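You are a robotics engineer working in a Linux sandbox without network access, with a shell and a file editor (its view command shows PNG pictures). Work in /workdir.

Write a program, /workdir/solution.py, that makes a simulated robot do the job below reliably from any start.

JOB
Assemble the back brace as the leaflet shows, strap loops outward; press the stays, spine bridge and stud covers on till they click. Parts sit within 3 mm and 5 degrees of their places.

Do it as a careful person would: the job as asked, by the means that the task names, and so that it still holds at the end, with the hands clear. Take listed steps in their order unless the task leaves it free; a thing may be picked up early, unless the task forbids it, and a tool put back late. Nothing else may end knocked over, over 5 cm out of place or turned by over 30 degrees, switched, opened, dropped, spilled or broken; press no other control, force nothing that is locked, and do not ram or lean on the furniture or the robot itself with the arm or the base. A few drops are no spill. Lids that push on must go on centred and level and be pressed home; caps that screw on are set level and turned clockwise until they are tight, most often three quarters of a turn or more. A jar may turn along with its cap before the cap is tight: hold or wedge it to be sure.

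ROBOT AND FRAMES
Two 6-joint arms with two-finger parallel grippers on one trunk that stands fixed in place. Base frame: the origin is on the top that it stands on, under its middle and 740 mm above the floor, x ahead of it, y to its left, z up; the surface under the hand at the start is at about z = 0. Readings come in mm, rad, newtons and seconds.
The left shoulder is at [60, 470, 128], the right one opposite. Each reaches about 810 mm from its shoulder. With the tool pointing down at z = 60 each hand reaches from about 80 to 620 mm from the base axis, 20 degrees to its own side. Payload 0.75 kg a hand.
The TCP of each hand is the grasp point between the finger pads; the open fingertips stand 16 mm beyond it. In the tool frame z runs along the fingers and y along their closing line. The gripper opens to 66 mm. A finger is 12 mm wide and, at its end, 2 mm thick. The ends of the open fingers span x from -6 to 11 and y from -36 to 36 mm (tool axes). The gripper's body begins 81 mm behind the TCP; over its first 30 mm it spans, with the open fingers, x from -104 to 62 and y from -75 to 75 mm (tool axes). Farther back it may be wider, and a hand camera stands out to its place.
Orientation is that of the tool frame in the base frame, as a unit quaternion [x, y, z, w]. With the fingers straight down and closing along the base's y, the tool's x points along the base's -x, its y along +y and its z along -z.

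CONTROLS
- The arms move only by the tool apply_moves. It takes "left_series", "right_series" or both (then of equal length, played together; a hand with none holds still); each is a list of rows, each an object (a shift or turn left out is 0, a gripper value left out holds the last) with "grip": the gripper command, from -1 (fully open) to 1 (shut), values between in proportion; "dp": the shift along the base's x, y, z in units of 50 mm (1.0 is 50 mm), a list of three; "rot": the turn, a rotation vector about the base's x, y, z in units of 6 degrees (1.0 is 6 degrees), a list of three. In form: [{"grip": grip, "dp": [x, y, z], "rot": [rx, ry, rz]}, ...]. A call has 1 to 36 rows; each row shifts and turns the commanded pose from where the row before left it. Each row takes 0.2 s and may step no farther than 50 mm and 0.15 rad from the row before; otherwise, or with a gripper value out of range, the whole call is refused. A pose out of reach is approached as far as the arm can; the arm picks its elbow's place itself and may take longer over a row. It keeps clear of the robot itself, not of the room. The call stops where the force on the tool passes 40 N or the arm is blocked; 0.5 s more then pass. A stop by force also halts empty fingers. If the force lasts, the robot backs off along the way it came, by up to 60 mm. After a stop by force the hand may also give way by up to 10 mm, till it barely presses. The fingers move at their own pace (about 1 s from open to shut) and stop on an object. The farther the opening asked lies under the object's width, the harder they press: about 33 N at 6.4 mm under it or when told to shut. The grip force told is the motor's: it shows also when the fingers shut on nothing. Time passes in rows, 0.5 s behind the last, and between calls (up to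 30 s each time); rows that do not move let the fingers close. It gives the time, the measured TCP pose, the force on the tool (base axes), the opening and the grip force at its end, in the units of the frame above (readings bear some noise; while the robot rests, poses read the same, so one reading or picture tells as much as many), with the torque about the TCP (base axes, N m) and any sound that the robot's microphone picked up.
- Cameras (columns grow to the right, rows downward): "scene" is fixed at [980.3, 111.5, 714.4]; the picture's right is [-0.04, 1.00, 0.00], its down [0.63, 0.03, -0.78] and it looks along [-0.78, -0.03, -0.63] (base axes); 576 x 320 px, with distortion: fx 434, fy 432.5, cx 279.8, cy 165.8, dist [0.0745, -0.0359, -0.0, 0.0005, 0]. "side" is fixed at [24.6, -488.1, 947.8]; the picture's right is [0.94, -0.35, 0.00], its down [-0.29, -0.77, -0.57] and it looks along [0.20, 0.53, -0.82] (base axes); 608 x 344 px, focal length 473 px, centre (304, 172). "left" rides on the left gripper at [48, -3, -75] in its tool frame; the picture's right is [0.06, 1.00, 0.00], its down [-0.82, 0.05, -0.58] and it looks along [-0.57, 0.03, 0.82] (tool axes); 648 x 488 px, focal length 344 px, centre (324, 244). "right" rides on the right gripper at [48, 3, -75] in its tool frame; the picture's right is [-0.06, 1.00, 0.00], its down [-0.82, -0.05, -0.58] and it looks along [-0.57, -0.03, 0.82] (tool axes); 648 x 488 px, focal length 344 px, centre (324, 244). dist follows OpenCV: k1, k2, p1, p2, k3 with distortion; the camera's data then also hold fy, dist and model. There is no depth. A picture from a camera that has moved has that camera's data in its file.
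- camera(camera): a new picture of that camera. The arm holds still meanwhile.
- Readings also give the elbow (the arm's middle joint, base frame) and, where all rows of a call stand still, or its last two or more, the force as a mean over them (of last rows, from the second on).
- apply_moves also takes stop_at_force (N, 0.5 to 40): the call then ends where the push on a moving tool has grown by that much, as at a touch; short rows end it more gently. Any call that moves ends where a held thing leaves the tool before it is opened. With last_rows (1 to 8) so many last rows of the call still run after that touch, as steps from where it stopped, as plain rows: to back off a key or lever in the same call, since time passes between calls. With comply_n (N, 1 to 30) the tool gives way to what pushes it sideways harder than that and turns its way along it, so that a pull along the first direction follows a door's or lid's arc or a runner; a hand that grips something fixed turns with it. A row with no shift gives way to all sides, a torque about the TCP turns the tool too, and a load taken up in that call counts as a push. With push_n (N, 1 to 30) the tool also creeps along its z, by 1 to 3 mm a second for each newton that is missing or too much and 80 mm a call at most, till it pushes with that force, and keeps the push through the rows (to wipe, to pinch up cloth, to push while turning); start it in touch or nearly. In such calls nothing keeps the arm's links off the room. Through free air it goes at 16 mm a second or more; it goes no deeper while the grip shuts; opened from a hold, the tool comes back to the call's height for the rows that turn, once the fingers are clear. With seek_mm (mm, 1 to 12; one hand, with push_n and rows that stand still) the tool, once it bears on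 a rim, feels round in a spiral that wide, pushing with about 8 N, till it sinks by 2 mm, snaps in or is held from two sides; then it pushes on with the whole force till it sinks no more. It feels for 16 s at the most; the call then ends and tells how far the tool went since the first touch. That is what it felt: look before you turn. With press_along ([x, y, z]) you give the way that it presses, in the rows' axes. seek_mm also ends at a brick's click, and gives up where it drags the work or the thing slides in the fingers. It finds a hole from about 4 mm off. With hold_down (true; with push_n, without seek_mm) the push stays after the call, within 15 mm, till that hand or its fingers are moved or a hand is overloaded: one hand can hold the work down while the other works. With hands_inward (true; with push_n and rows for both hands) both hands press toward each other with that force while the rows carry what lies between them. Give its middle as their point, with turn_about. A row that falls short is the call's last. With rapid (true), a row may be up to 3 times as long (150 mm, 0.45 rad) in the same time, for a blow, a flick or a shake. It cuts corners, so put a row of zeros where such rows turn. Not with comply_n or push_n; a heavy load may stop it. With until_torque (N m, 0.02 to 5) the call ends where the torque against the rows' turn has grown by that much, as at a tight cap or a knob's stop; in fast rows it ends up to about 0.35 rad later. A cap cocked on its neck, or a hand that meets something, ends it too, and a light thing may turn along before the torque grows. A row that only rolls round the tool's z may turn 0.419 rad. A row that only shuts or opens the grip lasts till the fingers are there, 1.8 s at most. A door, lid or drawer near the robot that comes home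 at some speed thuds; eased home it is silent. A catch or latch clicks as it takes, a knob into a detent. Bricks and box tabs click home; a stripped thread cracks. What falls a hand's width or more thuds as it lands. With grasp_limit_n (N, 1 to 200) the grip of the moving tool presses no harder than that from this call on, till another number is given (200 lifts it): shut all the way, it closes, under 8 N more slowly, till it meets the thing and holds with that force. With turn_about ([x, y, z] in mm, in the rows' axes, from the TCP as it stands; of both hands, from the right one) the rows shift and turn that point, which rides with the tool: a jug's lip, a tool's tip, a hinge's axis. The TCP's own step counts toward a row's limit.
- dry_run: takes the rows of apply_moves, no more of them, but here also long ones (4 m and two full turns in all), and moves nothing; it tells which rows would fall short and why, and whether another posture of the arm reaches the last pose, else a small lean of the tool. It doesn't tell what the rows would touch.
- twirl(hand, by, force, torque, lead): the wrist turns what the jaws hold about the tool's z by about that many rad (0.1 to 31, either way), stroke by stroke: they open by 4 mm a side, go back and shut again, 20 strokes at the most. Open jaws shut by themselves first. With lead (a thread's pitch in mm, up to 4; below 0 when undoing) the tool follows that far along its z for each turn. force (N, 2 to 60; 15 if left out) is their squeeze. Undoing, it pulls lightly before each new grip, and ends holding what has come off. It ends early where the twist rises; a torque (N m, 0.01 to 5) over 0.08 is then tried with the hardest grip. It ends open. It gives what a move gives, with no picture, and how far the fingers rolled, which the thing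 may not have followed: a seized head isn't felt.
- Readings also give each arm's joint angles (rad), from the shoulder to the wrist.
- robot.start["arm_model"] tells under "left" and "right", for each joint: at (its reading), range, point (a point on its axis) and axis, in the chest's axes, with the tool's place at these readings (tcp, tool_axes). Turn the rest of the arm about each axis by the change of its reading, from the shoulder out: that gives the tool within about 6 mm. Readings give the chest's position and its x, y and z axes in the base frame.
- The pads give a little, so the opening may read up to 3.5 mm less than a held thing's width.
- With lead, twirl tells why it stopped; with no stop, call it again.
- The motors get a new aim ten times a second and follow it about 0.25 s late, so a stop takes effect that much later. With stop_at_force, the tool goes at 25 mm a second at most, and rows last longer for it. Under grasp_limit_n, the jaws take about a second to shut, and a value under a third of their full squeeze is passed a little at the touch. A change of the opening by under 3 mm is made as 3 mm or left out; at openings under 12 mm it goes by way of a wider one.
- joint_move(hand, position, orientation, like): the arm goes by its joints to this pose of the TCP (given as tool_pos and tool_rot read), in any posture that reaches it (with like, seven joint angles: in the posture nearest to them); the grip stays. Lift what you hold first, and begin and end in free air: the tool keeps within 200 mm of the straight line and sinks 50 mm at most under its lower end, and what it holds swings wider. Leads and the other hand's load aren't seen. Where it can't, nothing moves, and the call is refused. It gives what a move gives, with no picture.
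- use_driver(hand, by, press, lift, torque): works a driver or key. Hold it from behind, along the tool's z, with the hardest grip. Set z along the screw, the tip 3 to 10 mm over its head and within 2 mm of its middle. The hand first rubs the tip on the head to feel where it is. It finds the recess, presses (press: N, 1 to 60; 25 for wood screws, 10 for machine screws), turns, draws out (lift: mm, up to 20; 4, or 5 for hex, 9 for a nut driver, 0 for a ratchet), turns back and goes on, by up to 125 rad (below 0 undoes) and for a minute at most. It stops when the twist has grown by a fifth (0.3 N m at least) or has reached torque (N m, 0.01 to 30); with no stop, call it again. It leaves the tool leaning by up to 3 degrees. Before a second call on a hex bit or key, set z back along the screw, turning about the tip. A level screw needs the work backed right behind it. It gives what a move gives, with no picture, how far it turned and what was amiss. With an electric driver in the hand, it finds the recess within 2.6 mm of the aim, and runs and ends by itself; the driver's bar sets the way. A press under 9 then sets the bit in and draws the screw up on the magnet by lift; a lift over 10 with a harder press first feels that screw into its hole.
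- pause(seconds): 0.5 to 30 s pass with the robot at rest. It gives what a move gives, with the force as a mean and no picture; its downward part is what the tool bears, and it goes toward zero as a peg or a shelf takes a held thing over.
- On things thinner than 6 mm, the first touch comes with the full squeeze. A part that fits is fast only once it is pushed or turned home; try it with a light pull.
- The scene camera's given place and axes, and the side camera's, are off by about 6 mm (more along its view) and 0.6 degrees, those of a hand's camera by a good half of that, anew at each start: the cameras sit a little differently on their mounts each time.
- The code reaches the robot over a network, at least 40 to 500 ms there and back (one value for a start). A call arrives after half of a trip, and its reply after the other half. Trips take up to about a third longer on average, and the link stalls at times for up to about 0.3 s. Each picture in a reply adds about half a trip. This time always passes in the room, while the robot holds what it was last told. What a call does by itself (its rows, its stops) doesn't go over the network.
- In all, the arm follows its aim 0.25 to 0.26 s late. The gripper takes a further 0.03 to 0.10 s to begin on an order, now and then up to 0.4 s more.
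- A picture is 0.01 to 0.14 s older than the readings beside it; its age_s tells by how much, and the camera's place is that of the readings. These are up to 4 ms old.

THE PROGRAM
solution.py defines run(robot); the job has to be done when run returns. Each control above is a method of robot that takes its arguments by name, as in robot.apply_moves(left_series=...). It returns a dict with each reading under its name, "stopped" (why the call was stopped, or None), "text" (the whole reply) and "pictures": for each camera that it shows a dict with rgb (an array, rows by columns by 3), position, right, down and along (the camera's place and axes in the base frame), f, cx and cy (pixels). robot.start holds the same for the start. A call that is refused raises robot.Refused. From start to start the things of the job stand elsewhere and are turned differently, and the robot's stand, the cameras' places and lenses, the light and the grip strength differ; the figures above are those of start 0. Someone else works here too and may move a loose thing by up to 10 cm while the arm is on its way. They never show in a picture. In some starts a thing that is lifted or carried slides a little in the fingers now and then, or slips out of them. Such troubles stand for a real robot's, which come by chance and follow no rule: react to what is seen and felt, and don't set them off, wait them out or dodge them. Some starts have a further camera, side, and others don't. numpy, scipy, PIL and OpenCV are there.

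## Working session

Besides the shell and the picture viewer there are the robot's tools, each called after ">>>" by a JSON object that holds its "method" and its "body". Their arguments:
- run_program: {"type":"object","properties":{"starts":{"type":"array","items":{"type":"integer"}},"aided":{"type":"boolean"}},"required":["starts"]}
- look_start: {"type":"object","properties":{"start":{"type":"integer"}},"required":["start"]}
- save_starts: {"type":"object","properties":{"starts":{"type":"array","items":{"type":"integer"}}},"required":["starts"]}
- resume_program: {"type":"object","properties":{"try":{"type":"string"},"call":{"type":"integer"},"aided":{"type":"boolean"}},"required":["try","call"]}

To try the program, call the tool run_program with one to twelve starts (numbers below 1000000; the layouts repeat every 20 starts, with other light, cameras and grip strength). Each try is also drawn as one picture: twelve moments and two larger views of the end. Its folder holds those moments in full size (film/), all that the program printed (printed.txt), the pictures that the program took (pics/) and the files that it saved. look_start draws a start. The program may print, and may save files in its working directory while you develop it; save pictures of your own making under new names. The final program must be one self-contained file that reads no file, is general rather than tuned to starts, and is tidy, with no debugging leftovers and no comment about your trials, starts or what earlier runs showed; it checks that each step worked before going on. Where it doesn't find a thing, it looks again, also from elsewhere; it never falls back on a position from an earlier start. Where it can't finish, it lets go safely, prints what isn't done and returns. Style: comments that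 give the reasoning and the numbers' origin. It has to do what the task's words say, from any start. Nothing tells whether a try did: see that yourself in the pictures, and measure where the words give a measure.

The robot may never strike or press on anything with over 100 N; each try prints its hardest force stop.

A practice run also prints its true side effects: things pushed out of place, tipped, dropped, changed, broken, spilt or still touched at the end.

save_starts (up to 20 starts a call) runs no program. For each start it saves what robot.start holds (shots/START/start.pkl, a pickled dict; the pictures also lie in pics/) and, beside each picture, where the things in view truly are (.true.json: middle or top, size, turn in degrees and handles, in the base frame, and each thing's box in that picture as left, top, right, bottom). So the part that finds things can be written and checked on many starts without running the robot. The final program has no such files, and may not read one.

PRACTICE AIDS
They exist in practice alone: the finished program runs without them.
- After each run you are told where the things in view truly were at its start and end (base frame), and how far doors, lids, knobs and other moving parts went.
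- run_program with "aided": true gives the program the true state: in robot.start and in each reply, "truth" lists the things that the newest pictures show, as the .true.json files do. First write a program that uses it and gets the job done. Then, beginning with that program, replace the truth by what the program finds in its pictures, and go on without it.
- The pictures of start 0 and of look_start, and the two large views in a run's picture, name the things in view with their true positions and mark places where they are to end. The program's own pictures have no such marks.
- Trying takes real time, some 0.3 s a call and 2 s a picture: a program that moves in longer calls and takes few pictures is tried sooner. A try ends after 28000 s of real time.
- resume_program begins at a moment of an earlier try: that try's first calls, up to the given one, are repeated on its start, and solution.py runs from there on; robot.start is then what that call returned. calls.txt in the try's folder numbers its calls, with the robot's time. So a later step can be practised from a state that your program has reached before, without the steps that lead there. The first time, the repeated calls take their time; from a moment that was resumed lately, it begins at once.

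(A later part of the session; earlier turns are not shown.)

```bash
cd /workdir; cat src/j_job.py
```

```text
# ----------------------------------------------------------------------------------------------
# The job.
# ----------------------------------------------------------------------------------------------

ORIGIN = np.eye(4)
# Where to aim on the next try if a part has come down on top of its guide.  The guides take in
# misses of about 1.3 mm, and the arm's scatter alone makes a second try at the middle worthwhile.
RETRIES = [(0, 0), (0, 0), (1.2, 0), (-1.2, 0), (0, 1.2), (0, -1.2), (0, 0)]


class Job:
    def __init__(self, robot):
        self.robot = robot  #DEBUG
        self.arms = [Arm(robot, hand) for hand in ("left", "right")]
        self.random = np.random.default_rng(1)
        self.ground = stamped(np.zeros(MAP_CELLS, np.float32), [(JIG, ORIGIN), (PANEL, ORIGIN)])
        self.tall = np.zeros(MAP_CELLS, np.float32)
        self.panel = ORIGIN  # it has up to a millimetre of play in its jig
        self.loose, self.fitted = [], {}  # fitted: the part for each finished step's number
        self.busy = None  # the arm that is not parked

    # What is where.

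    def parts(self, but=None):
        return [part for part in self.loose + list(self.fitted.values()) if part is not but]

    def undone(self):
        return [number for number in range(len(STEPS)) if number not in self.fitted]

    def bodies(self, but=None):
        return [(PANEL, self.panel)] + [part.body for part in self.parts(but)]

    def room(self, but=None):
        return Room(stamped(np.maximum(self.ground, self.tall), [part.body for part in self.parts(but)]))

    def look(self, arm):
        view = arm.look()
        self.debug_view(view)  #DEBUG
        return view

    # Getting about.

    def park(self, arm):
        arm.follow([arm.solve(arm.base @ pose((230, arm.side * 400, 260), leaning(-arm.side * 20 * DEG)))], opening=FULL_OPENING)

    def use(self, arm):
        """Only one hand is over the work at a time."""
        if self.busy not in (None, arm):
            self.withdraw(self.busy)
            self.park(self.busy)
        self.busy = arm

    def off_mast(self, arm, T):
        """T, moved ahead till the hand can turn all round without meeting the mast."""
        x, y, _ = apply(inv(arm.stand()), T[:3, 3])
        return pose(X * max(np.sqrt(max(190 ** 2 - y ** 2, 0)) - x, 0)) @ T

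    def rise(self, arm, height):
        """The first 20 mm are straight up, out of whatever is round the fingers."""
        now = arm.tool()
        if apply(now, TIP)[2] < height - 3:
            first = arm.straight(arm.overhead(now, min(height, apply(now, TIP)[2] + 20)), pitch=7)
            arm.follow(first + [arm.solve(arm.overhead(now, height), first[-1])], rest=0, shift=20.0)

    def withdraw(self, arm):
        """Up and away from the mast: from there the hand can go anywhere."""
        self.rise(arm, 150)
        clear = arm.overhead(self.off_mast(arm, arm.tool()), 150)
        if np.linalg.norm(gap(clear, arm.tool())[:2]) > 5:
            arm.slide(clear, rest=0)

    def travel(self, arm, goal, load=np.zeros((0, 3)), opening=None):
        """Takes the hand to the goal on the lowest level on which the way is free, so that a part
        that slips out has not far to fall.  The load is points of that part, in the tool frame."""
        self.use(arm)
        room, now = self.room(), arm.tool()
        points = np.vstack([hand_at(max(arm.opening, opening or 0)), load])
        last = arm.solve(goal)
        for height, detour in itertools.product((55, 80, 125, 150, 180), (False, True)):
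            up, over = (arm.overhead(T, height) for T in (now, goal))
            path = [arm.solve(up, arm.joints), arm.solve(over, last)]
            if detour:
                path[1:1] = [arm.solve(arm.overhead(self.off_mast(arm, T), height), near) for T, near in zip((up, over), path)]
            stations = np.vstack([np.linspace(a, b, int(np.abs(b - a).max() / 0.02) + 2) for a, b in zip(path, path[1:])])
            ends = min(room.margin(apply(T, points), above=10) for T in (up, over))
            if ends and all(room.margin(apply(arm.tool(joints), points), above=10) >= ends for joints in stations):
                break
        self.debug_say(arm, f"travel {height} {detour}") if height > 55 or detour else None  #DEBUG
        self.rise(arm, height)
        lower = gap(over, goal)[2] > 2
        arm.follow(path[1:], opening=opening, rest=1 if lower else 2)
        if arm.astray:
            arm.take_aim()
            arm.follow(path[-1:], rest=2)
        if lower:
            arm.slide(goal, rest=2)

    # Calibrating and surveying.

    def sight_panel(self, view):
        fit, camera = view.arm.sight(view)
        if fit.seen > 50 and fit.support > 0.7:
            view.arm.learn(view, fit, camera)

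    def telling_view(self, arm, like):
        """Of 60 poses from which the camera sees the panel, the one that tells most about the arm."""
        options = []
        for _ in range(5000):
            yaw, pitch, roll, x, y, distance = self.random.uniform((-170, -20, -25, -50, -20, 160), (60, 35, 25, 30, 80, 260))
            axes = leaning(arm.side * yaw * DEG, pitch * DEG) @ rot(X * roll * DEG)
            # The middle of the strip that the fingers leave free lies 14 degrees off the tool's axis.
            eye = np.array([x, arm.side * y, PANEL_TOP]) - axes @ unit([-0.25, 0, 1]) * distance
            tool = pose(eye - axes @ arm.finger_mount[:3, 3], axes)
            if tool[2, 3] > 95 and -190 < tool[0, 3] < 20 and arm.reaches(tool):
                joints = arm.solve(tool)
                camera, rates = arm.camera(joints)
                pixels = Edges(like, PANEL, ORIGIN, camera=camera).rates(camera[:3, 3])[:, :6]
                information = pixels.T @ pixels
                information = np.linalg.solve(np.eye(6) + information @ arm.UNEXPLAINED, information)
                gain = np.linalg.slogdet(np.eye(6) + information @ rates @ arm.covariance @ rates.T)[1]
                options.append((gain * (len(pixels) > 150), joints))
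            if len(options) == 60:
                break
        return max(options, key=lambda option: option[0])[1]

    def calibrate(self, arm):
        """Finds the panel, and learns the arm's errors from six more views of it."""
        self.use(arm)
        for x, y, yaw in ((340, 100, 55), (300, 170, 90), (340, 170, 20), (240, 100, 40), (320, 300, 90)):
            arm.follow([arm.solve(pose((x, arm.side * y, 215), leaning(-arm.side * yaw * DEG, 5 * DEG)))], rest=2)
            view = self.look(arm)
            found = find_panel(view)
            if found:
                break
        else:
            raise Trouble("the panel is not to be seen")
        panel = view.camera @ inv(found[1])
        arm.base = inv(level(*panel[:2, 3], 0, yaw_of(panel)))
        arm.learn(view, *found)
        for _ in range(6):
            arm.follow([self.telling_view(arm, view)], rest=2)
            view = self.look(arm)
            self.sight_panel(view)

    def sweep(self, arm, variation=np.zeros(2)):
        """Five views that cover the arm's half of the table; each shows a strip 145 mm wide."""
        self.use(arm)
        self.withdraw(arm)
        views = []
        for y, z, pitch in ((110, 205, 8), (190, 235, 0), (300, 235, 0), (410, 235, 0), (520, 235, 0)):
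            spot = np.array([295, y, z]) + np.r_[variation, 0]
            tool = arm.base @ pose(spot * [1, arm.side, 1], leaning(-arm.side * 90 * DEG, pitch * DEG))
            arm.follow([arm.solve(tool)], opening=FULL_OPENING, rest=2)
            views.append(self.look(arm))
            self.debug_mark(survey=True)  #DEBUG
        return views

    def take_stock(self, views):
        """Finds everything afresh, beginning where it was last seen or was meant to go."""
        shoulders = [arm.chain.shoulder for arm in self.arms]
        self.tall = tall_things(self.arms[0].stand(), shoulders, find_basket(views))

        def refit(part, *sigmas):
            spot = part.pose[:3, 3]
            return Fit(nearest(views, spot), part.kind.shape, part.pose, doubt(part.pose, sigmas), around(self.parts(part), spot))

        def exposed(part):
            return not any(other.top > part.top + 3 and covered(part.pose[:3, 3], other) for other in self.fitted.values())

        doubted = [number for number, part in self.fitted.items()
                   if not part.kind.clicks and exposed(part) and not refit(part, 0.7, 0.7, 0.3, 0.3, 0.3, 0.5).good]
        wanted = [STEPS[number][0] for number in self.undone() + doubted]
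        fits = [(part.kind, refit(part, 2, 2, 0.5, 0.5, 0.5, 2)) for part in self.loose]
        self.loose = []
        for kind, place in (STEPS[number] for number in self.undone()[:1]):
            fits.insert(0, (kind, refit(Part(kind, self.panel @ place), 4, 1.5, kind.entry / 4, 1, 2, 1.5)))
        for part in (Part(kind, fit.pose) for kind, fit in fits if fit.good):
            if part.kind.upright in wanted and coloured(nearest(views, part.pose[:3, 3]), part) and not mistaken(part, self.parts()):
                self.loose.append(part)
                wanted.remove(part.kind.upright)
        self.loose += find_parts(views, wanted, stamped(self.ground, self.bodies()[1:]), self.tall > 60, self.parts())
        # A fitted part may merely lie in shadow.  It has come off only if one too many lies about.
        for number in doubted:
            kind = STEPS[number][0]
            if sum(part.kind.upright is kind for part in self.loose) > sum(STEPS[other][0] is kind for other in self.undone()):
                del self.fitted[number]
        self.debug_stock()  #DEBUG

    def survey(self):
        """Looks the table over again, each time from somewhat different places."""
        variation = self.random.uniform((-40, 0), (30, 50))
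        self.take_stock([view for arm in sorted(self.arms, key=lambda arm: arm is not self.busy) for view in self.sweep(arm, variation)])

    # Taking a part.

    def approach(self, arm, part, tool, opening, shift=2.0):
        """Hovers over a part and looks at it, since it may have been moved.  The tool's pose is given
        for where the part was last seen, and returned for where it is now."""
        hover = arm.hover(tool)
        wide = self.room().margin(apply(hover, hand_at(FULL_OPENING)), above=10) == Room.MARGINS[-1]
        self.travel(arm, hover, opening=FULL_OPENING if wide else opening)
        view, others = self.look(arm), self.bodies(part)
        kind, fit = fit_stance([view], part.kind, *part.pose[:2, 3], yaw_of(part.pose), stamped(self.ground, others[1:]),
                               others, shift=shift, turn=shift * 0.75, before=part.pose)
        self.debug_fit("lying", part.pose, fit, view)  #DEBUG
        if not fit.good:
            raise Trouble(f"the {part.kind.name} is no longer where it was")
        if kind is not part.kind or kind.turns and abs(gap(fit.pose, part.pose)[5]) > 15 * DEG:
            part.kind, part.pose = kind, fit.pose
            raise Trouble(f"the {kind.name} lies otherwise than it seemed to")
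        tool, part.pose = fit.pose @ inv(part.pose) @ tool, fit.pose
        if arm.stretch(raised(tool, RUN_IN)) > WRIST_REACH + 6:
            raise Trouble(f"the {part.kind.name} has got out of reach")
        self.travel(arm, raised(tool, RUN_IN), opening=opening)
        return tool

    def check_width(self, arm, grip, part):
        if not -4 < arm.opening - grip.width < 1:  # the pads give by up to 3.5 mm
            raise Trouble(f"the {part.kind.name} is not between the fingers")

    def pick(self, part, transfer):
        """Returns the part's pose in the tool frame."""
        arm, grip = transfer.arm, transfer.grip
        opening = grip.opening + (5 if transfer.margin == Room.MARGINS[-1] else 0)
        part.pose = transfer.start
        target = self.approach(arm, part, transfer.start @ grip.tool, opening)
        miss = arm.settle(target)
        self.debug_say(arm, "down", miss)  #DEBUG
        if np.abs(miss).max() > 3:
            raise Trouble(f"the fingers met something on the way down to the {part.kind.name}")
        arm.jaws(0)
        self.debug_say(arm, "shut")  #DEBUG
        self.check_width(arm, grip, part)
        # Shutting brings the part into the middle between the pads, and square with them.
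        off = gap(inv(arm.tool()) @ target @ inv(grip.tool), inv(grip.tool))
        return nudged(inv(grip.tool), off * [1, 0, 1, 0, 1, 0])

    def drag(self, part):
        """Draws a part into the open under the fingertips."""
        (arm, touch, alike), shift = plan_drag(self.arms, part, self.room(part))
        self.debug_say(arm, f"drag {touch.label} {shift}")  #DEBUG
        target = self.approach(arm, part, alike @ touch.tool, touch.opening)
        arm.jaws(touch.opening)
        arm.lower(raised(target, -1), touch.toe)
        start, joints = arm.tool(), arm.joints
        for share in np.arange(0, 1.7, 5 / np.linalg.norm(shift)):  # the soft arm trails the farther, the harder it drags
            joints = arm.solve(pose(shift * share) @ start, joints)
            arm.push(joints, 8)
            went = gap(arm.tool(), start)[:3] * [1, 1, 0]
            self.debug_say(arm, "dragged", went)  #DEBUG
            if went @ shift > shift @ shift:
                break
        arm.relax()
        part.pose = pose(went) @ part.pose
        self.approach(arm, part, pose(went) @ target, touch.opening, shift=6.0)

    # Putting it on.

    def see_held(self, view, part, held):
        """The part's pose in the tool frame.  The pads fix it sideways; between them it may have slid
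        or swung.  Of a stay just one end shows, which is too little to follow a large slide by; such
        a stay misses its pocket and is picked up anew."""
        tool = view.arm.tool(view.joints)
        sigmas = (0.7, 0.15, 0.6, 0.4, 1, 0.3) if part.kind.tint == WHITE else (3, 0.25, 3, 0.7, 5, 0.6)
        lever = shifting(tool[:3, 3], (tool @ held)[:3, 3])
        fit = Fit([view], part.kind.shape, tool @ held, lever @ doubt(tool, sigmas, apply(tool, TIP)) @ lever.T)
        self.debug_fit("held", tool @ held, fit, view)  #DEBUG
        return inv(tool) @ fit.pose if fit.good else held

    def see_place(self, view, kind, place, held):
        """How what carries a place is shifted: the carrier under a pulley, else the panel."""
        fit = Fit([view], PANEL, self.panel, doubt(self.panel, (0.8, 0.8, 0.2, 0.05, 0.05, 0.3)), self.bodies()[1:] + [held])
        self.debug_fit("panel", self.panel, fit, view, False)  #DEBUG
        if fit.seen > 30 and fit.support > 0.7:
            self.panel = level(*fit.pose[:2, 3], 0, yaw_of(fit.pose))
        if kind is not PULLEY:
            return self.panel
        number = next(n for n, (other, T) in enumerate(STEPS) if other is CARRIER and T[1, 3] == place[1, 3])
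        carrier, seat = self.fitted[number], self.panel @ STEPS[number][1]
        fit = Fit([view], CARRIER.shape, seat, doubt(seat, (0.6, 0.6, 0.2, 0.2, 0.1, 0.5)), self.bodies(carrier) + [held])
        self.debug_fit("carrier", seat, fit, view, False)  #DEBUG
        carrier.pose = level(*fit.pose[:2, 3], seat[2, 3], yaw_of(fit.pose)) if fit.good else seat
        return carrier.pose @ inv(STEPS[number][1])

    def let_go(self, arm, grip):
        arm.relax()
        arm.jaws(grip.opening)
        self.rise(arm, HOVER)

    def put(self, part, transfer, held, final):
        """Lowers the part onto its guide, or onto a free spot, and lets go of it there."""
        arm, grip, kind = transfer.arm, transfer.grip, part.kind
        entry, end = kind.entry if final else 0, transfer.end
        self.travel(arm, raised(end @ inv(held), entry + RUN_IN), apply(held, kind.shape.hull))
        self.forget_clicks()
        for retry in RETRIES if final else RETRIES[:2]:
            self.check_width(arm, grip, part)
            if not kind.turned:  # at so large a lean there is no room to make up for a swing in the fingers
                view = self.look(arm)
                held = self.see_held(view, part, held)
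            if final:
                end = self.see_place(view, kind, transfer.end, (kind.shape, arm.tool() @ held)) @ transfer.end
            target = end @ pose((*retry, 0)) @ inv(held)
            if arm.stretch(raised(target, entry + RUN_IN)) > WRIST_REACH + 6 or tilt_of(held @ grip.tool) > 15 * DEG:
                raise Trouble(f"the {kind.name} has slid too far in the fingers")
            # The fingertips stop short of the ground if the part sits higher in them than planned.
            stop = max(grip.drop + (apply(grip.tool, grip.toe) - apply(inv(held), grip.toe))[2], 0) if grip.drop else 0
            height = arm.lower(target, held[:3, 3], entry, stop)
            self.debug_say(arm, f"lowered {height:.1f}")  #DEBUG
            if height < max(entry / 2, stop + 2):
                part.pose = end
                return self.let_go(arm, grip)
            arm.slide(raised(target, entry + RUN_IN), rest=2, shift=12.0)
        raise Trouble(f"the {kind.name} would not go on")

    def carry(self, part, transfer, final):
        """A part that is still in the hand when something goes wrong is laid back where it was."""
        arm, grip = transfer.arm, transfer.grip
        held = self.pick(part, transfer)
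        self.loose.remove(part)
        try:
            self.put(part, transfer, held, final)
        except Trouble:
            if 3 < arm.opening < grip.opening - 2:
                self.travel(arm, raised(part.pose @ inv(held), RUN_IN), apply(held, part.kind.shape.hull))
                arm.lower(part.pose @ inv(held), stop=grip.drop and 1)
                self.let_go(arm, grip)
            raise
        finally:
            self.loose.append(part)

    def check_seated(self, arm, part, place):
        """Looks whether the part sits at its place; one that has yet to click stands a little proud."""
        arm.jaws(FULL_OPENING)
        view = self.look(arm)
        fit = Fit([view], part.kind.shape, part.pose, doubt(part.pose, (1, 1, 1.5, 1, 1, 0.7)), self.bodies(part))
        self.debug_fit("seated", part.pose, fit, view)  #DEBUG
        if not fit.good or not self.seated(Part(part.kind, fit.pose), place):
            raise Trouble(f"the {part.kind.name} does not sit at its place")

    def seated(self, part, place):
        if part.kind.turned:
            return False
        beside, above = part.kind.misfit(part.pose, self.panel @ place)
        # A stay rides on its pocket's wall when it is 2.5 mm out; what is on a pin cannot be so far out.
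        return beside < (2.5 if part.kind.tint == WHITE else 3.5) and above < (5 if part.kind.clicks else 3.5)

    def touch_for(self, part, tries):
        found = plan_touch(self.arms, part, self.room(), self.varied(touches_for(part.kind), tries))
        if not found:
            raise Trouble(f"the fingers cannot get on top of the {part.kind.name}")
        return found

    def press_home(self, part, tries):
        """Presses on the part's top, harder each time, till it clicks."""
        arm, touch, alike = self.touch_for(part, tries)
        target = raised(alike @ touch.tool, -1)
        self.travel(arm, raised(target, RUN_IN + 6), opening=touch.opening)
        arm.jaws(touch.opening)
        height = arm.lower(target, touch.toe, 3, -3)
        self.debug_say(arm, f"touch {arm.hand} {touch.label} {height:.1f}")  #DEBUG
        # Before it clicks a part stands up to 2 mm proud; a stay with one end beside its pocket, 2.7.
        if -2.4 < height < 2.2 + tries / 2 and not self.clicked():
            # The robot breaks off at 40 N, but a quarter of a second late; that is kept for a stiff part.
            arm.press([12, 16, 20, 24, 27, 30, 32, 34, 34, 35, 35] + [48] * (tries > 0))
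        self.debug_say(arm, "pushed", arm.miss(target, touch.toe))  #DEBUG
        arm.relax()
        self.rise(arm, HOVER)
        if not self.clicked():
            raise Trouble(f"the {part.kind.name} did not click")

    def forget_clicks(self):
        for arm in self.arms:
            arm.clicks = 0

    def clicked(self):
        return any(arm.clicks for arm in self.arms)

    def varied(self, grips, tries):
        """What went wrong once is tried in another way."""
        for grip in grips:
            grip.cost += self.random.uniform(0, 2 * tries)
        return grips

    def fit_part(self, number, tries):
        kind, place = STEPS[number]
        # Parts from the left go to the places on the left, which come first.
        part = max((part for part in self.loose if part.kind.upright is kind), default=None,
                   key=lambda part: (kind.misfit(part.pose, place)[0] < 15, part.pose[1, 3]))
        if part is None:
            raise Trouble(f"no {kind.name} is to be seen")
        if self.seated(part, place):  # so says the survey, from afar
            arm, touch, alike = self.touch_for(part, tries)
            self.travel(arm, arm.hover(alike @ touch.tool))
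            self.check_seated(arm, part, place)
        for _ in range(8):
            if self.seated(part, place):
                break
            transfer, final = plan(self.arms, part, place, self.room(part), self.varied(grips_for(part.kind), tries))
            self.debug_plan(number, part, transfer, final)  #DEBUG
            if transfer is None:
                self.drag(part)
            elif final and part.kind.turned:
                self.carry(part, transfer, False)
                part.kind, part.pose = part.kind.turned, part.pose @ inv(part.kind.shape.tipped(QUARTER))
            else:
                self.carry(part, transfer, final)
                if final:
                    self.check_seated(transfer.arm, part, place)
        else:
            raise Trouble(f"the {kind.name} could not be brought to its place")
        if kind.clicks:
            part.pose = self.panel @ place
            if not self.clicked():  # a soft catch takes as the part is set down
                self.press_home(part, tries)
            self.forget_clicks()
        self.loose.remove(part)
        self.fitted[number] = part

    def begin(self):
        for arm in self.arms:
            self.park(arm)
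        views = []
        for arm in self.arms:
            self.calibrate(arm)
            for view in self.sweep(arm):
                self.sight_panel(view)
                views.append(view)
        for view in views:
            view.camera = view.arm.camera(view.joints)[0]
        self.take_stock(views)
        for _ in range(2):  # a part that is not on the map could get in the fingers' way
            if len(self.loose) < len(STEPS):
                self.survey()

    def step(self, number):
        """Does that step, and first any before it that turn out to have come undone."""
        for tries in range(8):
            try:
                if tries:
                    self.free_hand()
                # The covers will hide the pulleys, so all is looked over once more before they go on.
                if tries or STEPS[number][0] is COVER and STEPS[number - 1][0] is PULLEY:
                    self.survey()
                while number not in self.fitted:
                    self.fit_part(self.undone()[0], tries)
                return
            except Trouble as trouble:
                print(f"Step {number + 1}: {trouble}.")
        raise Trouble(f"step {number + 1} failed eight times")

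    def free_hand(self):
        self.busy.relax()
        self.busy.jaws(min(self.busy.opening + RELEASE, FULL_OPENING))

    def finish(self):
        """Lets go, takes the hand clear of the work and tells what is left to do."""
        for move in (self.free_hand, lambda: self.withdraw(self.busy), lambda: self.park(self.busy)):
            with contextlib.suppress(Trouble):
                if self.busy:
                    move()
        left = [f"{STEPS[number][0].name} (step {number + 1})" for number in self.undone()]
        print("Not fitted: " + ", ".join(left) + "." if left else "The brace is assembled.")


def run(robot):
    job = Job(robot)
    try:
        job.begin()
        for number in range(len(STEPS)):
            job.step(number)
    except Trouble as trouble:
        print(f"Giving up: {trouble}.")
    finally:
        job.finish()
```

```bash
cd /workdir; cat src/g_room.py src/i_plan.py
```

```text
# ----------------------------------------------------------------------------------------------
# Room for the hand: a map of heights, one cell to the mm.
# ----------------------------------------------------------------------------------------------

MAP_CORNER, MAP_CELLS = np.array([-520, -680]), np.array([800, 1360])
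BASKET_HEIGHT = 101.0  # triangulated, as is the leaflet's lean of 30 degrees
LEAFLET_LEAN = 30 * DEG
MAST = ((47, 50), (34, 150), (22, 900))  # radius and height of its foot, clamp and pole
ARM_FOOT = ((108, 15), (72, 170))


def cells(points):
    at = np.clip(np.rint(points[..., :2]).astype(int) - MAP_CORNER, 0, MAP_CELLS - 1)
    return at[..., 0], at[..., 1]


def columns(shape, T):
    """For each solid of a body, the whole mm that it covers: x, y, lowest and highest z."""
    for planes, corners in zip(shape.solids, shape.corners):
        corners = apply(T, corners)
        spans = (np.arange(np.floor(low), high + 1) for low, high in zip(corners.min(0)[:2], corners.max(0)))
        flat = np.stack(np.meshgrid(*spans), -1).reshape(-1, 2)
        normals = planes[:, :3] @ T[:3, :3].T
        rise = np.where(np.abs(normals[:, 2]) < 1e-6, 1e-6, normals[:, 2])
        z = (normals @ T[:3, 3] - planes[:, 3] - flat @ normals[:, :2].T + 1e-3) / rise
        low, high = z[:, rise < 0].max(1), z[:, rise > 0].min(1)
        yield np.c_[flat, low, high][high > low]


def stamped(heights, bodies):
    heights = heights.copy()
    for body in bodies:
        for block in columns(*body):
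            heights[cells(block)] = np.maximum(heights[cells(block)], block[:, 3])
    return heights


def underside(kind, pitch=2):
    blocks = np.vstack(list(columns(kind.shape, np.eye(4))))
    points = blocks[(blocks[:, :2] % pitch == 0).all(1), :3]
    return points - Z * points[:, 2].min()


def resting(kind, x, y, yaw, heights):
    """The pose in which the part lies as low as the things under it allow."""
    points = apply(level(0, 0, 0, yaw), underside(kind))
    lift = heights[cells(points + [x, y, 0])] - points[:, 2]
    # The pull toward level settles a part whose middle lies just over an edge.
    z, *slopes = linprog([1, 0.3, 0.3, 0.3, 0.3], -np.c_[np.ones(len(points)), points[:, :2], -points[:, :2]], -lift).x
    up = unit([slopes[2] - slopes[0], slopes[3] - slopes[1], 1])
    return pose((x, y, z), rot(unit(np.cross(Z, up)) * np.arccos(up[2])) @ rot(Z * yaw))


def tall_things(base, shoulders, basket):
    """Heights of the robot's mast and feet, the basket and the leaflet.  The strip behind the board
    is kept clear as if the leaflet stood all along it."""
    shape = Shape()
    for centre, drums in [((0, 0, 0), MAST)] + [(shoulder, ARM_FOOT) for shoulder in shoulders]:
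        for radius, height in drums:
            shape.prism(circle(radius, *apply(base, centre)[:2]), 0, height, None)
    if basket is not None:
        shape.prism(basket, 0, BASKET_HEIGHT, None)
    behind = np.arange(MAP_CELLS[0]) + MAP_CORNER[0] - BOARD[:, 0].max() - 2
    leaflet = np.repeat(np.maximum(behind / np.tan(LEAFLET_LEAN), 0)[:, None], MAP_CELLS[1], 1)
    return stamped(leaflet.astype(np.float32), [(shape, np.eye(4))])


def hand_points():
    """Points on one finger (y counts from its pad) and on the rest of the hand, in the tool frame.
    Measured in the other hand's pictures; they agree with the spans in the robot's data."""
    finger = []
    for z in np.r_[16:-10:-2, -10:-74:-6]:
        front, back, outside = (np.interp(-z, [-16, 40, 52, 73], values) for values in
                                ([-1.2, -25, -31, -26], [8.6, 22, 29, 26], [1.8, 27, 28, 28]))
        finger += [(x, y, z) for x in np.linspace(front, back, int((back - front) / 4) + 2)
                   for y in np.linspace(0, outside, int(outside / 6) + 2)]
    body = []
    boxes = (((-33, 28), (-77, 77), (-100, -73)),  # the fingers' rail
             ((25, 62), (-15, 15), (-95, -70)),  # camera
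             ((-106, -30), (-38, 38), (-133, -90)),  # the housing in front
             ((-38, 25), (-45, 45), (-220, -100)))  # wrist
    for box in boxes:
        grid = np.stack(np.meshgrid(*(np.linspace(a, b, (b - a) // 9 + 2) for a, b in box)), -1).reshape(-1, 3)
        body.append(grid[np.isin(grid[:, 0], box[0]) | np.isin(grid[:, 1], box[1]) | (grid[:, 2] == box[2][1])])
    return np.array(finger), np.vstack(body)


FINGER_POINTS, BODY_POINTS = hand_points()


def hand_at(opening):
    return np.vstack([finger_points(FINGER_POINTS, opening, side) for side in (-1, 1)] + [BODY_POINTS])


class Room:
    MARGINS = (1.5, 3.0, 5.0)  # mm to the side; the first is three times the arm's usual miss

    def __init__(self, heights):
        self.heights = heights
        x, y = np.mgrid[-5:6, -5:6]
        self.widened = [cv2.dilate(heights, (np.hypot(x, y) <= margin).astype(np.uint8)) for margin in self.MARGINS]

    def margin(self, points, above=0.6):
        """The widest of the margins that the points keep, or 0.  The map has no overhangs, so the
        way straight up from there is as free."""
        at = cells(points)
        free = [margin for margin, heights in zip(self.MARGINS, self.widened) if (points[:, 2] - heights[at]).min() > above]
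        return max(free, default=0)

# ----------------------------------------------------------------------------------------------
# Planning: which hand takes a part, where, and at what lean.
# ----------------------------------------------------------------------------------------------

PITCHES = np.array([0, 10, -10, 18, -18, 26, 34]) * DEG  # a lean lengthens the reach
RELEASE = 7.0  # mm by which the jaws open beyond a part
# A tumbled part is taken at a lean one way and set down at a lean the other way.  The camera stays
# 15 mm off the table at 50 degrees, the housing on the other side at 35; the part falls the last 5.
TURNING = ((0, 50 * DEG), (np.pi, -35 * DEG))  # yaw and pitch
QUARTER = 85 * DEG


class Grip:
    """A way for the fingers to be at a kind of part; tool is the tool's pose in the part's frame."""

    def __init__(self, spot, opening, yaw, pitch, cost):
        axes = leaning(yaw, pitch)
        # A leaning fingertip reaches lowest with one corner of its 10 mm wide end.
        self.toe = TIP - 5 * np.sign(axes[2, 0].round(2)) * X
        self.tool = pose(spot + Z * (axes @ (TIP - self.toe))[2] - axes @ TIP, axes)
        self.opening, self.width = opening, opening - RELEASE
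        self.drop = max(2 - spot[2], 0)  # it is let go this much early, to keep the tips 2 mm off the ground
        self.cost = cost + (pitch / (20 * DEG)) ** 2 + (spot[0] / 50) ** 2
        self.label = (round(spot[0]), float(spot[2]), round(yaw / DEG), round(pitch / DEG))  #DEBUG


def grips_for(kind):
    """Ways to hold it between the fingers."""
    leans = list(itertools.product((0, np.pi) if kind.turns == 1 else (0,), PITCHES)) + list(TURNING if kind.turned else ())
    return [Grip(np.array([x, 0, depth]), width + RELEASE, yaw, pitch, 2 * kind.depths.index(depth))
            for (x, width), depth, (yaw, pitch) in itertools.product(kind.grips, kind.depths, leans)]


def touches_for(kind):
    """Ways to have the fingertips 1 mm over its top: apart where it is wide enough, which steadies
    it and leaves room for post or pin, and with their lowest corners on its middle."""
    touches = []
    for quarter, pitch in itertools.product(range({0: 1, 1: 4, 2: 2}[kind.turns]), PITCHES):
        touch = Grip(Z * (kind.size[2] + 1), 22 if kind.size[1 - quarter % 2] > 30 else 0, quarter * np.pi / 2, pitch, 0)
        touch.tool[:2, 3] -= apply(touch.tool, touch.toe)[:2]
        touches.append(touch)
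    return touches


def ways(arm, poses, grips, room, entry=None):
    """For each grip with which the arm can take a part at one of the poses, or with an entry given
    put it there: a cost, the best of the poses, and the room that the fingers have."""
    found = {}
    for grip in grips:
        hand, options = hand_at(grip.opening), []
        for T in poses:
            tool = T @ grip.tool if entry is None else raised(T @ grip.tool, grip.drop)
            stretch = max(arm.stretch(tool), arm.stretch(raised(tool, (entry or 0) + RUN_IN)))
            margin = room.margin(apply(tool, hand)) if stretch < WRIST_REACH else 0
            if margin:
                out = unit((tool[:3, 3] - arm.shoulder())[:2])
                options.append(((max(stretch - 530, 0) / 25) ** 2 + 9 / margin + 0.3 * (tool[:2, 0] @ out), T, margin))
        for option in sorted(options, key=lambda option: option[0]):
            tool = option[1] @ grip.tool
            if arm.reaches(tool) and arm.reaches(arm.hover(tool) if entry is None else raised(tool, entry + RUN_IN)):
                found[grip] = option
                break
    return found


class Transfer:
    """One hand's way of taking a part from one pose to another."""

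    def __init__(self, arm, grip, start, end):
        self.arm, self.grip = arm, grip
        self.cost = grip.cost + start[0] + end[0]
        self.start, self.margin, self.end = start[1], start[2], end[1]


def cheapest(arm, starts, ends):
    transfers = [Transfer(arm, grip, starts[grip], ends[grip]) for grip in starts if grip in ends]
    return min(transfers, key=lambda transfer: transfer.cost, default=None)


def free_spots(kind, room, near):
    """Level, empty places for a part, those first that lie nearest to all the given points."""
    length, width, _ = kind.size
    border = np.array([length / 2 + 8, width / 2 + 8]) + 16 * (kind is CARRIER or bool(kind.turned))  # for a loop, or to roll
    patch = np.stack(np.meshgrid(*(np.linspace(-b, b, int(b) + 1) for b in border), 0), -1).reshape(-1, 3)
    grid = itertools.product(np.arange(-330, 0, 12), np.arange(-300, 301, 12))
    for x, y in sorted(grid, key=lambda spot: np.linalg.norm(np.array(near)[:, :2] - spot, axis=1).max()):
        for yaw in np.array([90, 0, 45, 135] if kind.turns else [0]) * DEG:
            heights = room.heights[cells(apply(level(x, y, 0, yaw), patch))]
            if np.ptp(heights) < 0.1 and heights[0] < BOARD_TOP + 0.1:
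                yield level(x, y, heights[0], yaw)


def turned_poses(arm, kind, room):
    """Poses for a tumbled part after its quarter turn, on the open board in front of the arm."""
    spots = itertools.islice(free_spots(kind, room, [(-110, arm.side * 190)]), 0, 60, 12)
    return [spot @ level(0, 0, 0, yaw) @ kind.shape.tipped(QUARTER) for spot in spots for yaw in np.arange(0, 360, 15) * DEG]


def plan(arms, part, place, room, grips):
    """The next transfer of the part, and whether it ends at the place, or for a tumbled part in a
    quarter turn.  Where no one grip serves at both ends, the part is first laid down where the
    other hand, or another grip, can take it."""
    kind = part.kind
    starts = {arm: ways(arm, kind.alike(part.pose), grips, room) for arm in arms}
    if kind.turned:
        ends = {arm: ways(arm, turned_poses(arm, kind, room), grips[-len(TURNING):], room, 0) for arm in arms}
    else:
        ends = {arm: ways(arm, kind.alike(place), grips, room, kind.entry) for arm in arms}
    if not any(ends.values()):
        raise Trouble(f"there is no room for the hand where the {kind.name} has to go")
    options = [(transfer.cost, transfer, True) for arm in arms if (transfer := cheapest(arm, starts[arm], ends[arm]))]
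    if any(starts.values()) and min((option[0] for option in options), default=99) > 14:
        near = [(-110, 0)] if kind.turned else [arm.shoulder() for arm in arms]
        for spot in itertools.islice(free_spots(kind, room, near), 0, 120, 3):
            puts = {arm: ways(arm, kind.alike(spot), starts[arm], room, 0) for arm in arms}
            takes = {arm: ways(arm, kind.alike(spot), ends[arm], room) for arm in arms}
            legs = [min(filter(None, transfers), key=lambda transfer: transfer.cost, default=None) for transfers in
                    ([cheapest(arm, starts[arm], puts[arm]) for arm in arms], [cheapest(arm, takes[arm], ends[arm]) for arm in arms])]
            if all(legs):
                options.append((legs[0].cost + legs[1].cost + 2, legs[0], False))
                if len(options) > 6:
                    break
    return min(options, key=lambda option: option[0])[1:] if options else (None, False)


def plan_touch(arms, part, room, touches, shift=np.zeros(3)):
    """The arm, touch and tool pose with which to bear on the part's top, there and after the shift."""
    options = []
    for arm in arms:
        for touch, (cost, alike, _) in ways(arm, part.kind.alike(part.pose), touches, room).items():
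            end = pose(shift) @ alike @ touch.tool
            if arm.reaches(end) and room.margin(apply(end, hand_at(touch.opening))):
                options.append((cost + touch.cost, arm, touch, alike))
    return min(options, key=lambda option: option[0])[1:] if options else None


def plan_drag(arms, part, room):
    """For a part that lies too close to something to be gripped: the shortest shift over free ground
    that gives the fingers their full room, and the touch that drags it there."""
    kind = part.kind
    below = apply(part.pose, underside(kind))
    for distance, angle in itertools.product((30, 45, 60), np.arange(0, 360, 30) * DEG):
        shift = rot(Z * angle) @ X * distance
        way = below + shift * np.linspace(0.25, 1.25, 9)[:, None, None]
        if (room.heights[cells(way)] < way[..., 2] + 3.5).all():  # a fitted height is good to 2 mm
            found = [ways(arm, kind.alike(pose(shift) @ part.pose), grips_for(kind), room) for arm in arms]
            if any(option[2] == room.MARGINS[-1] for options in found for option in options.values()):
                if touch := plan_touch(arms, part, room, touches_for(kind), shift):
                    return touch, shift
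    raise Trouble(f"the fingers cannot get at the {kind.name}")
```

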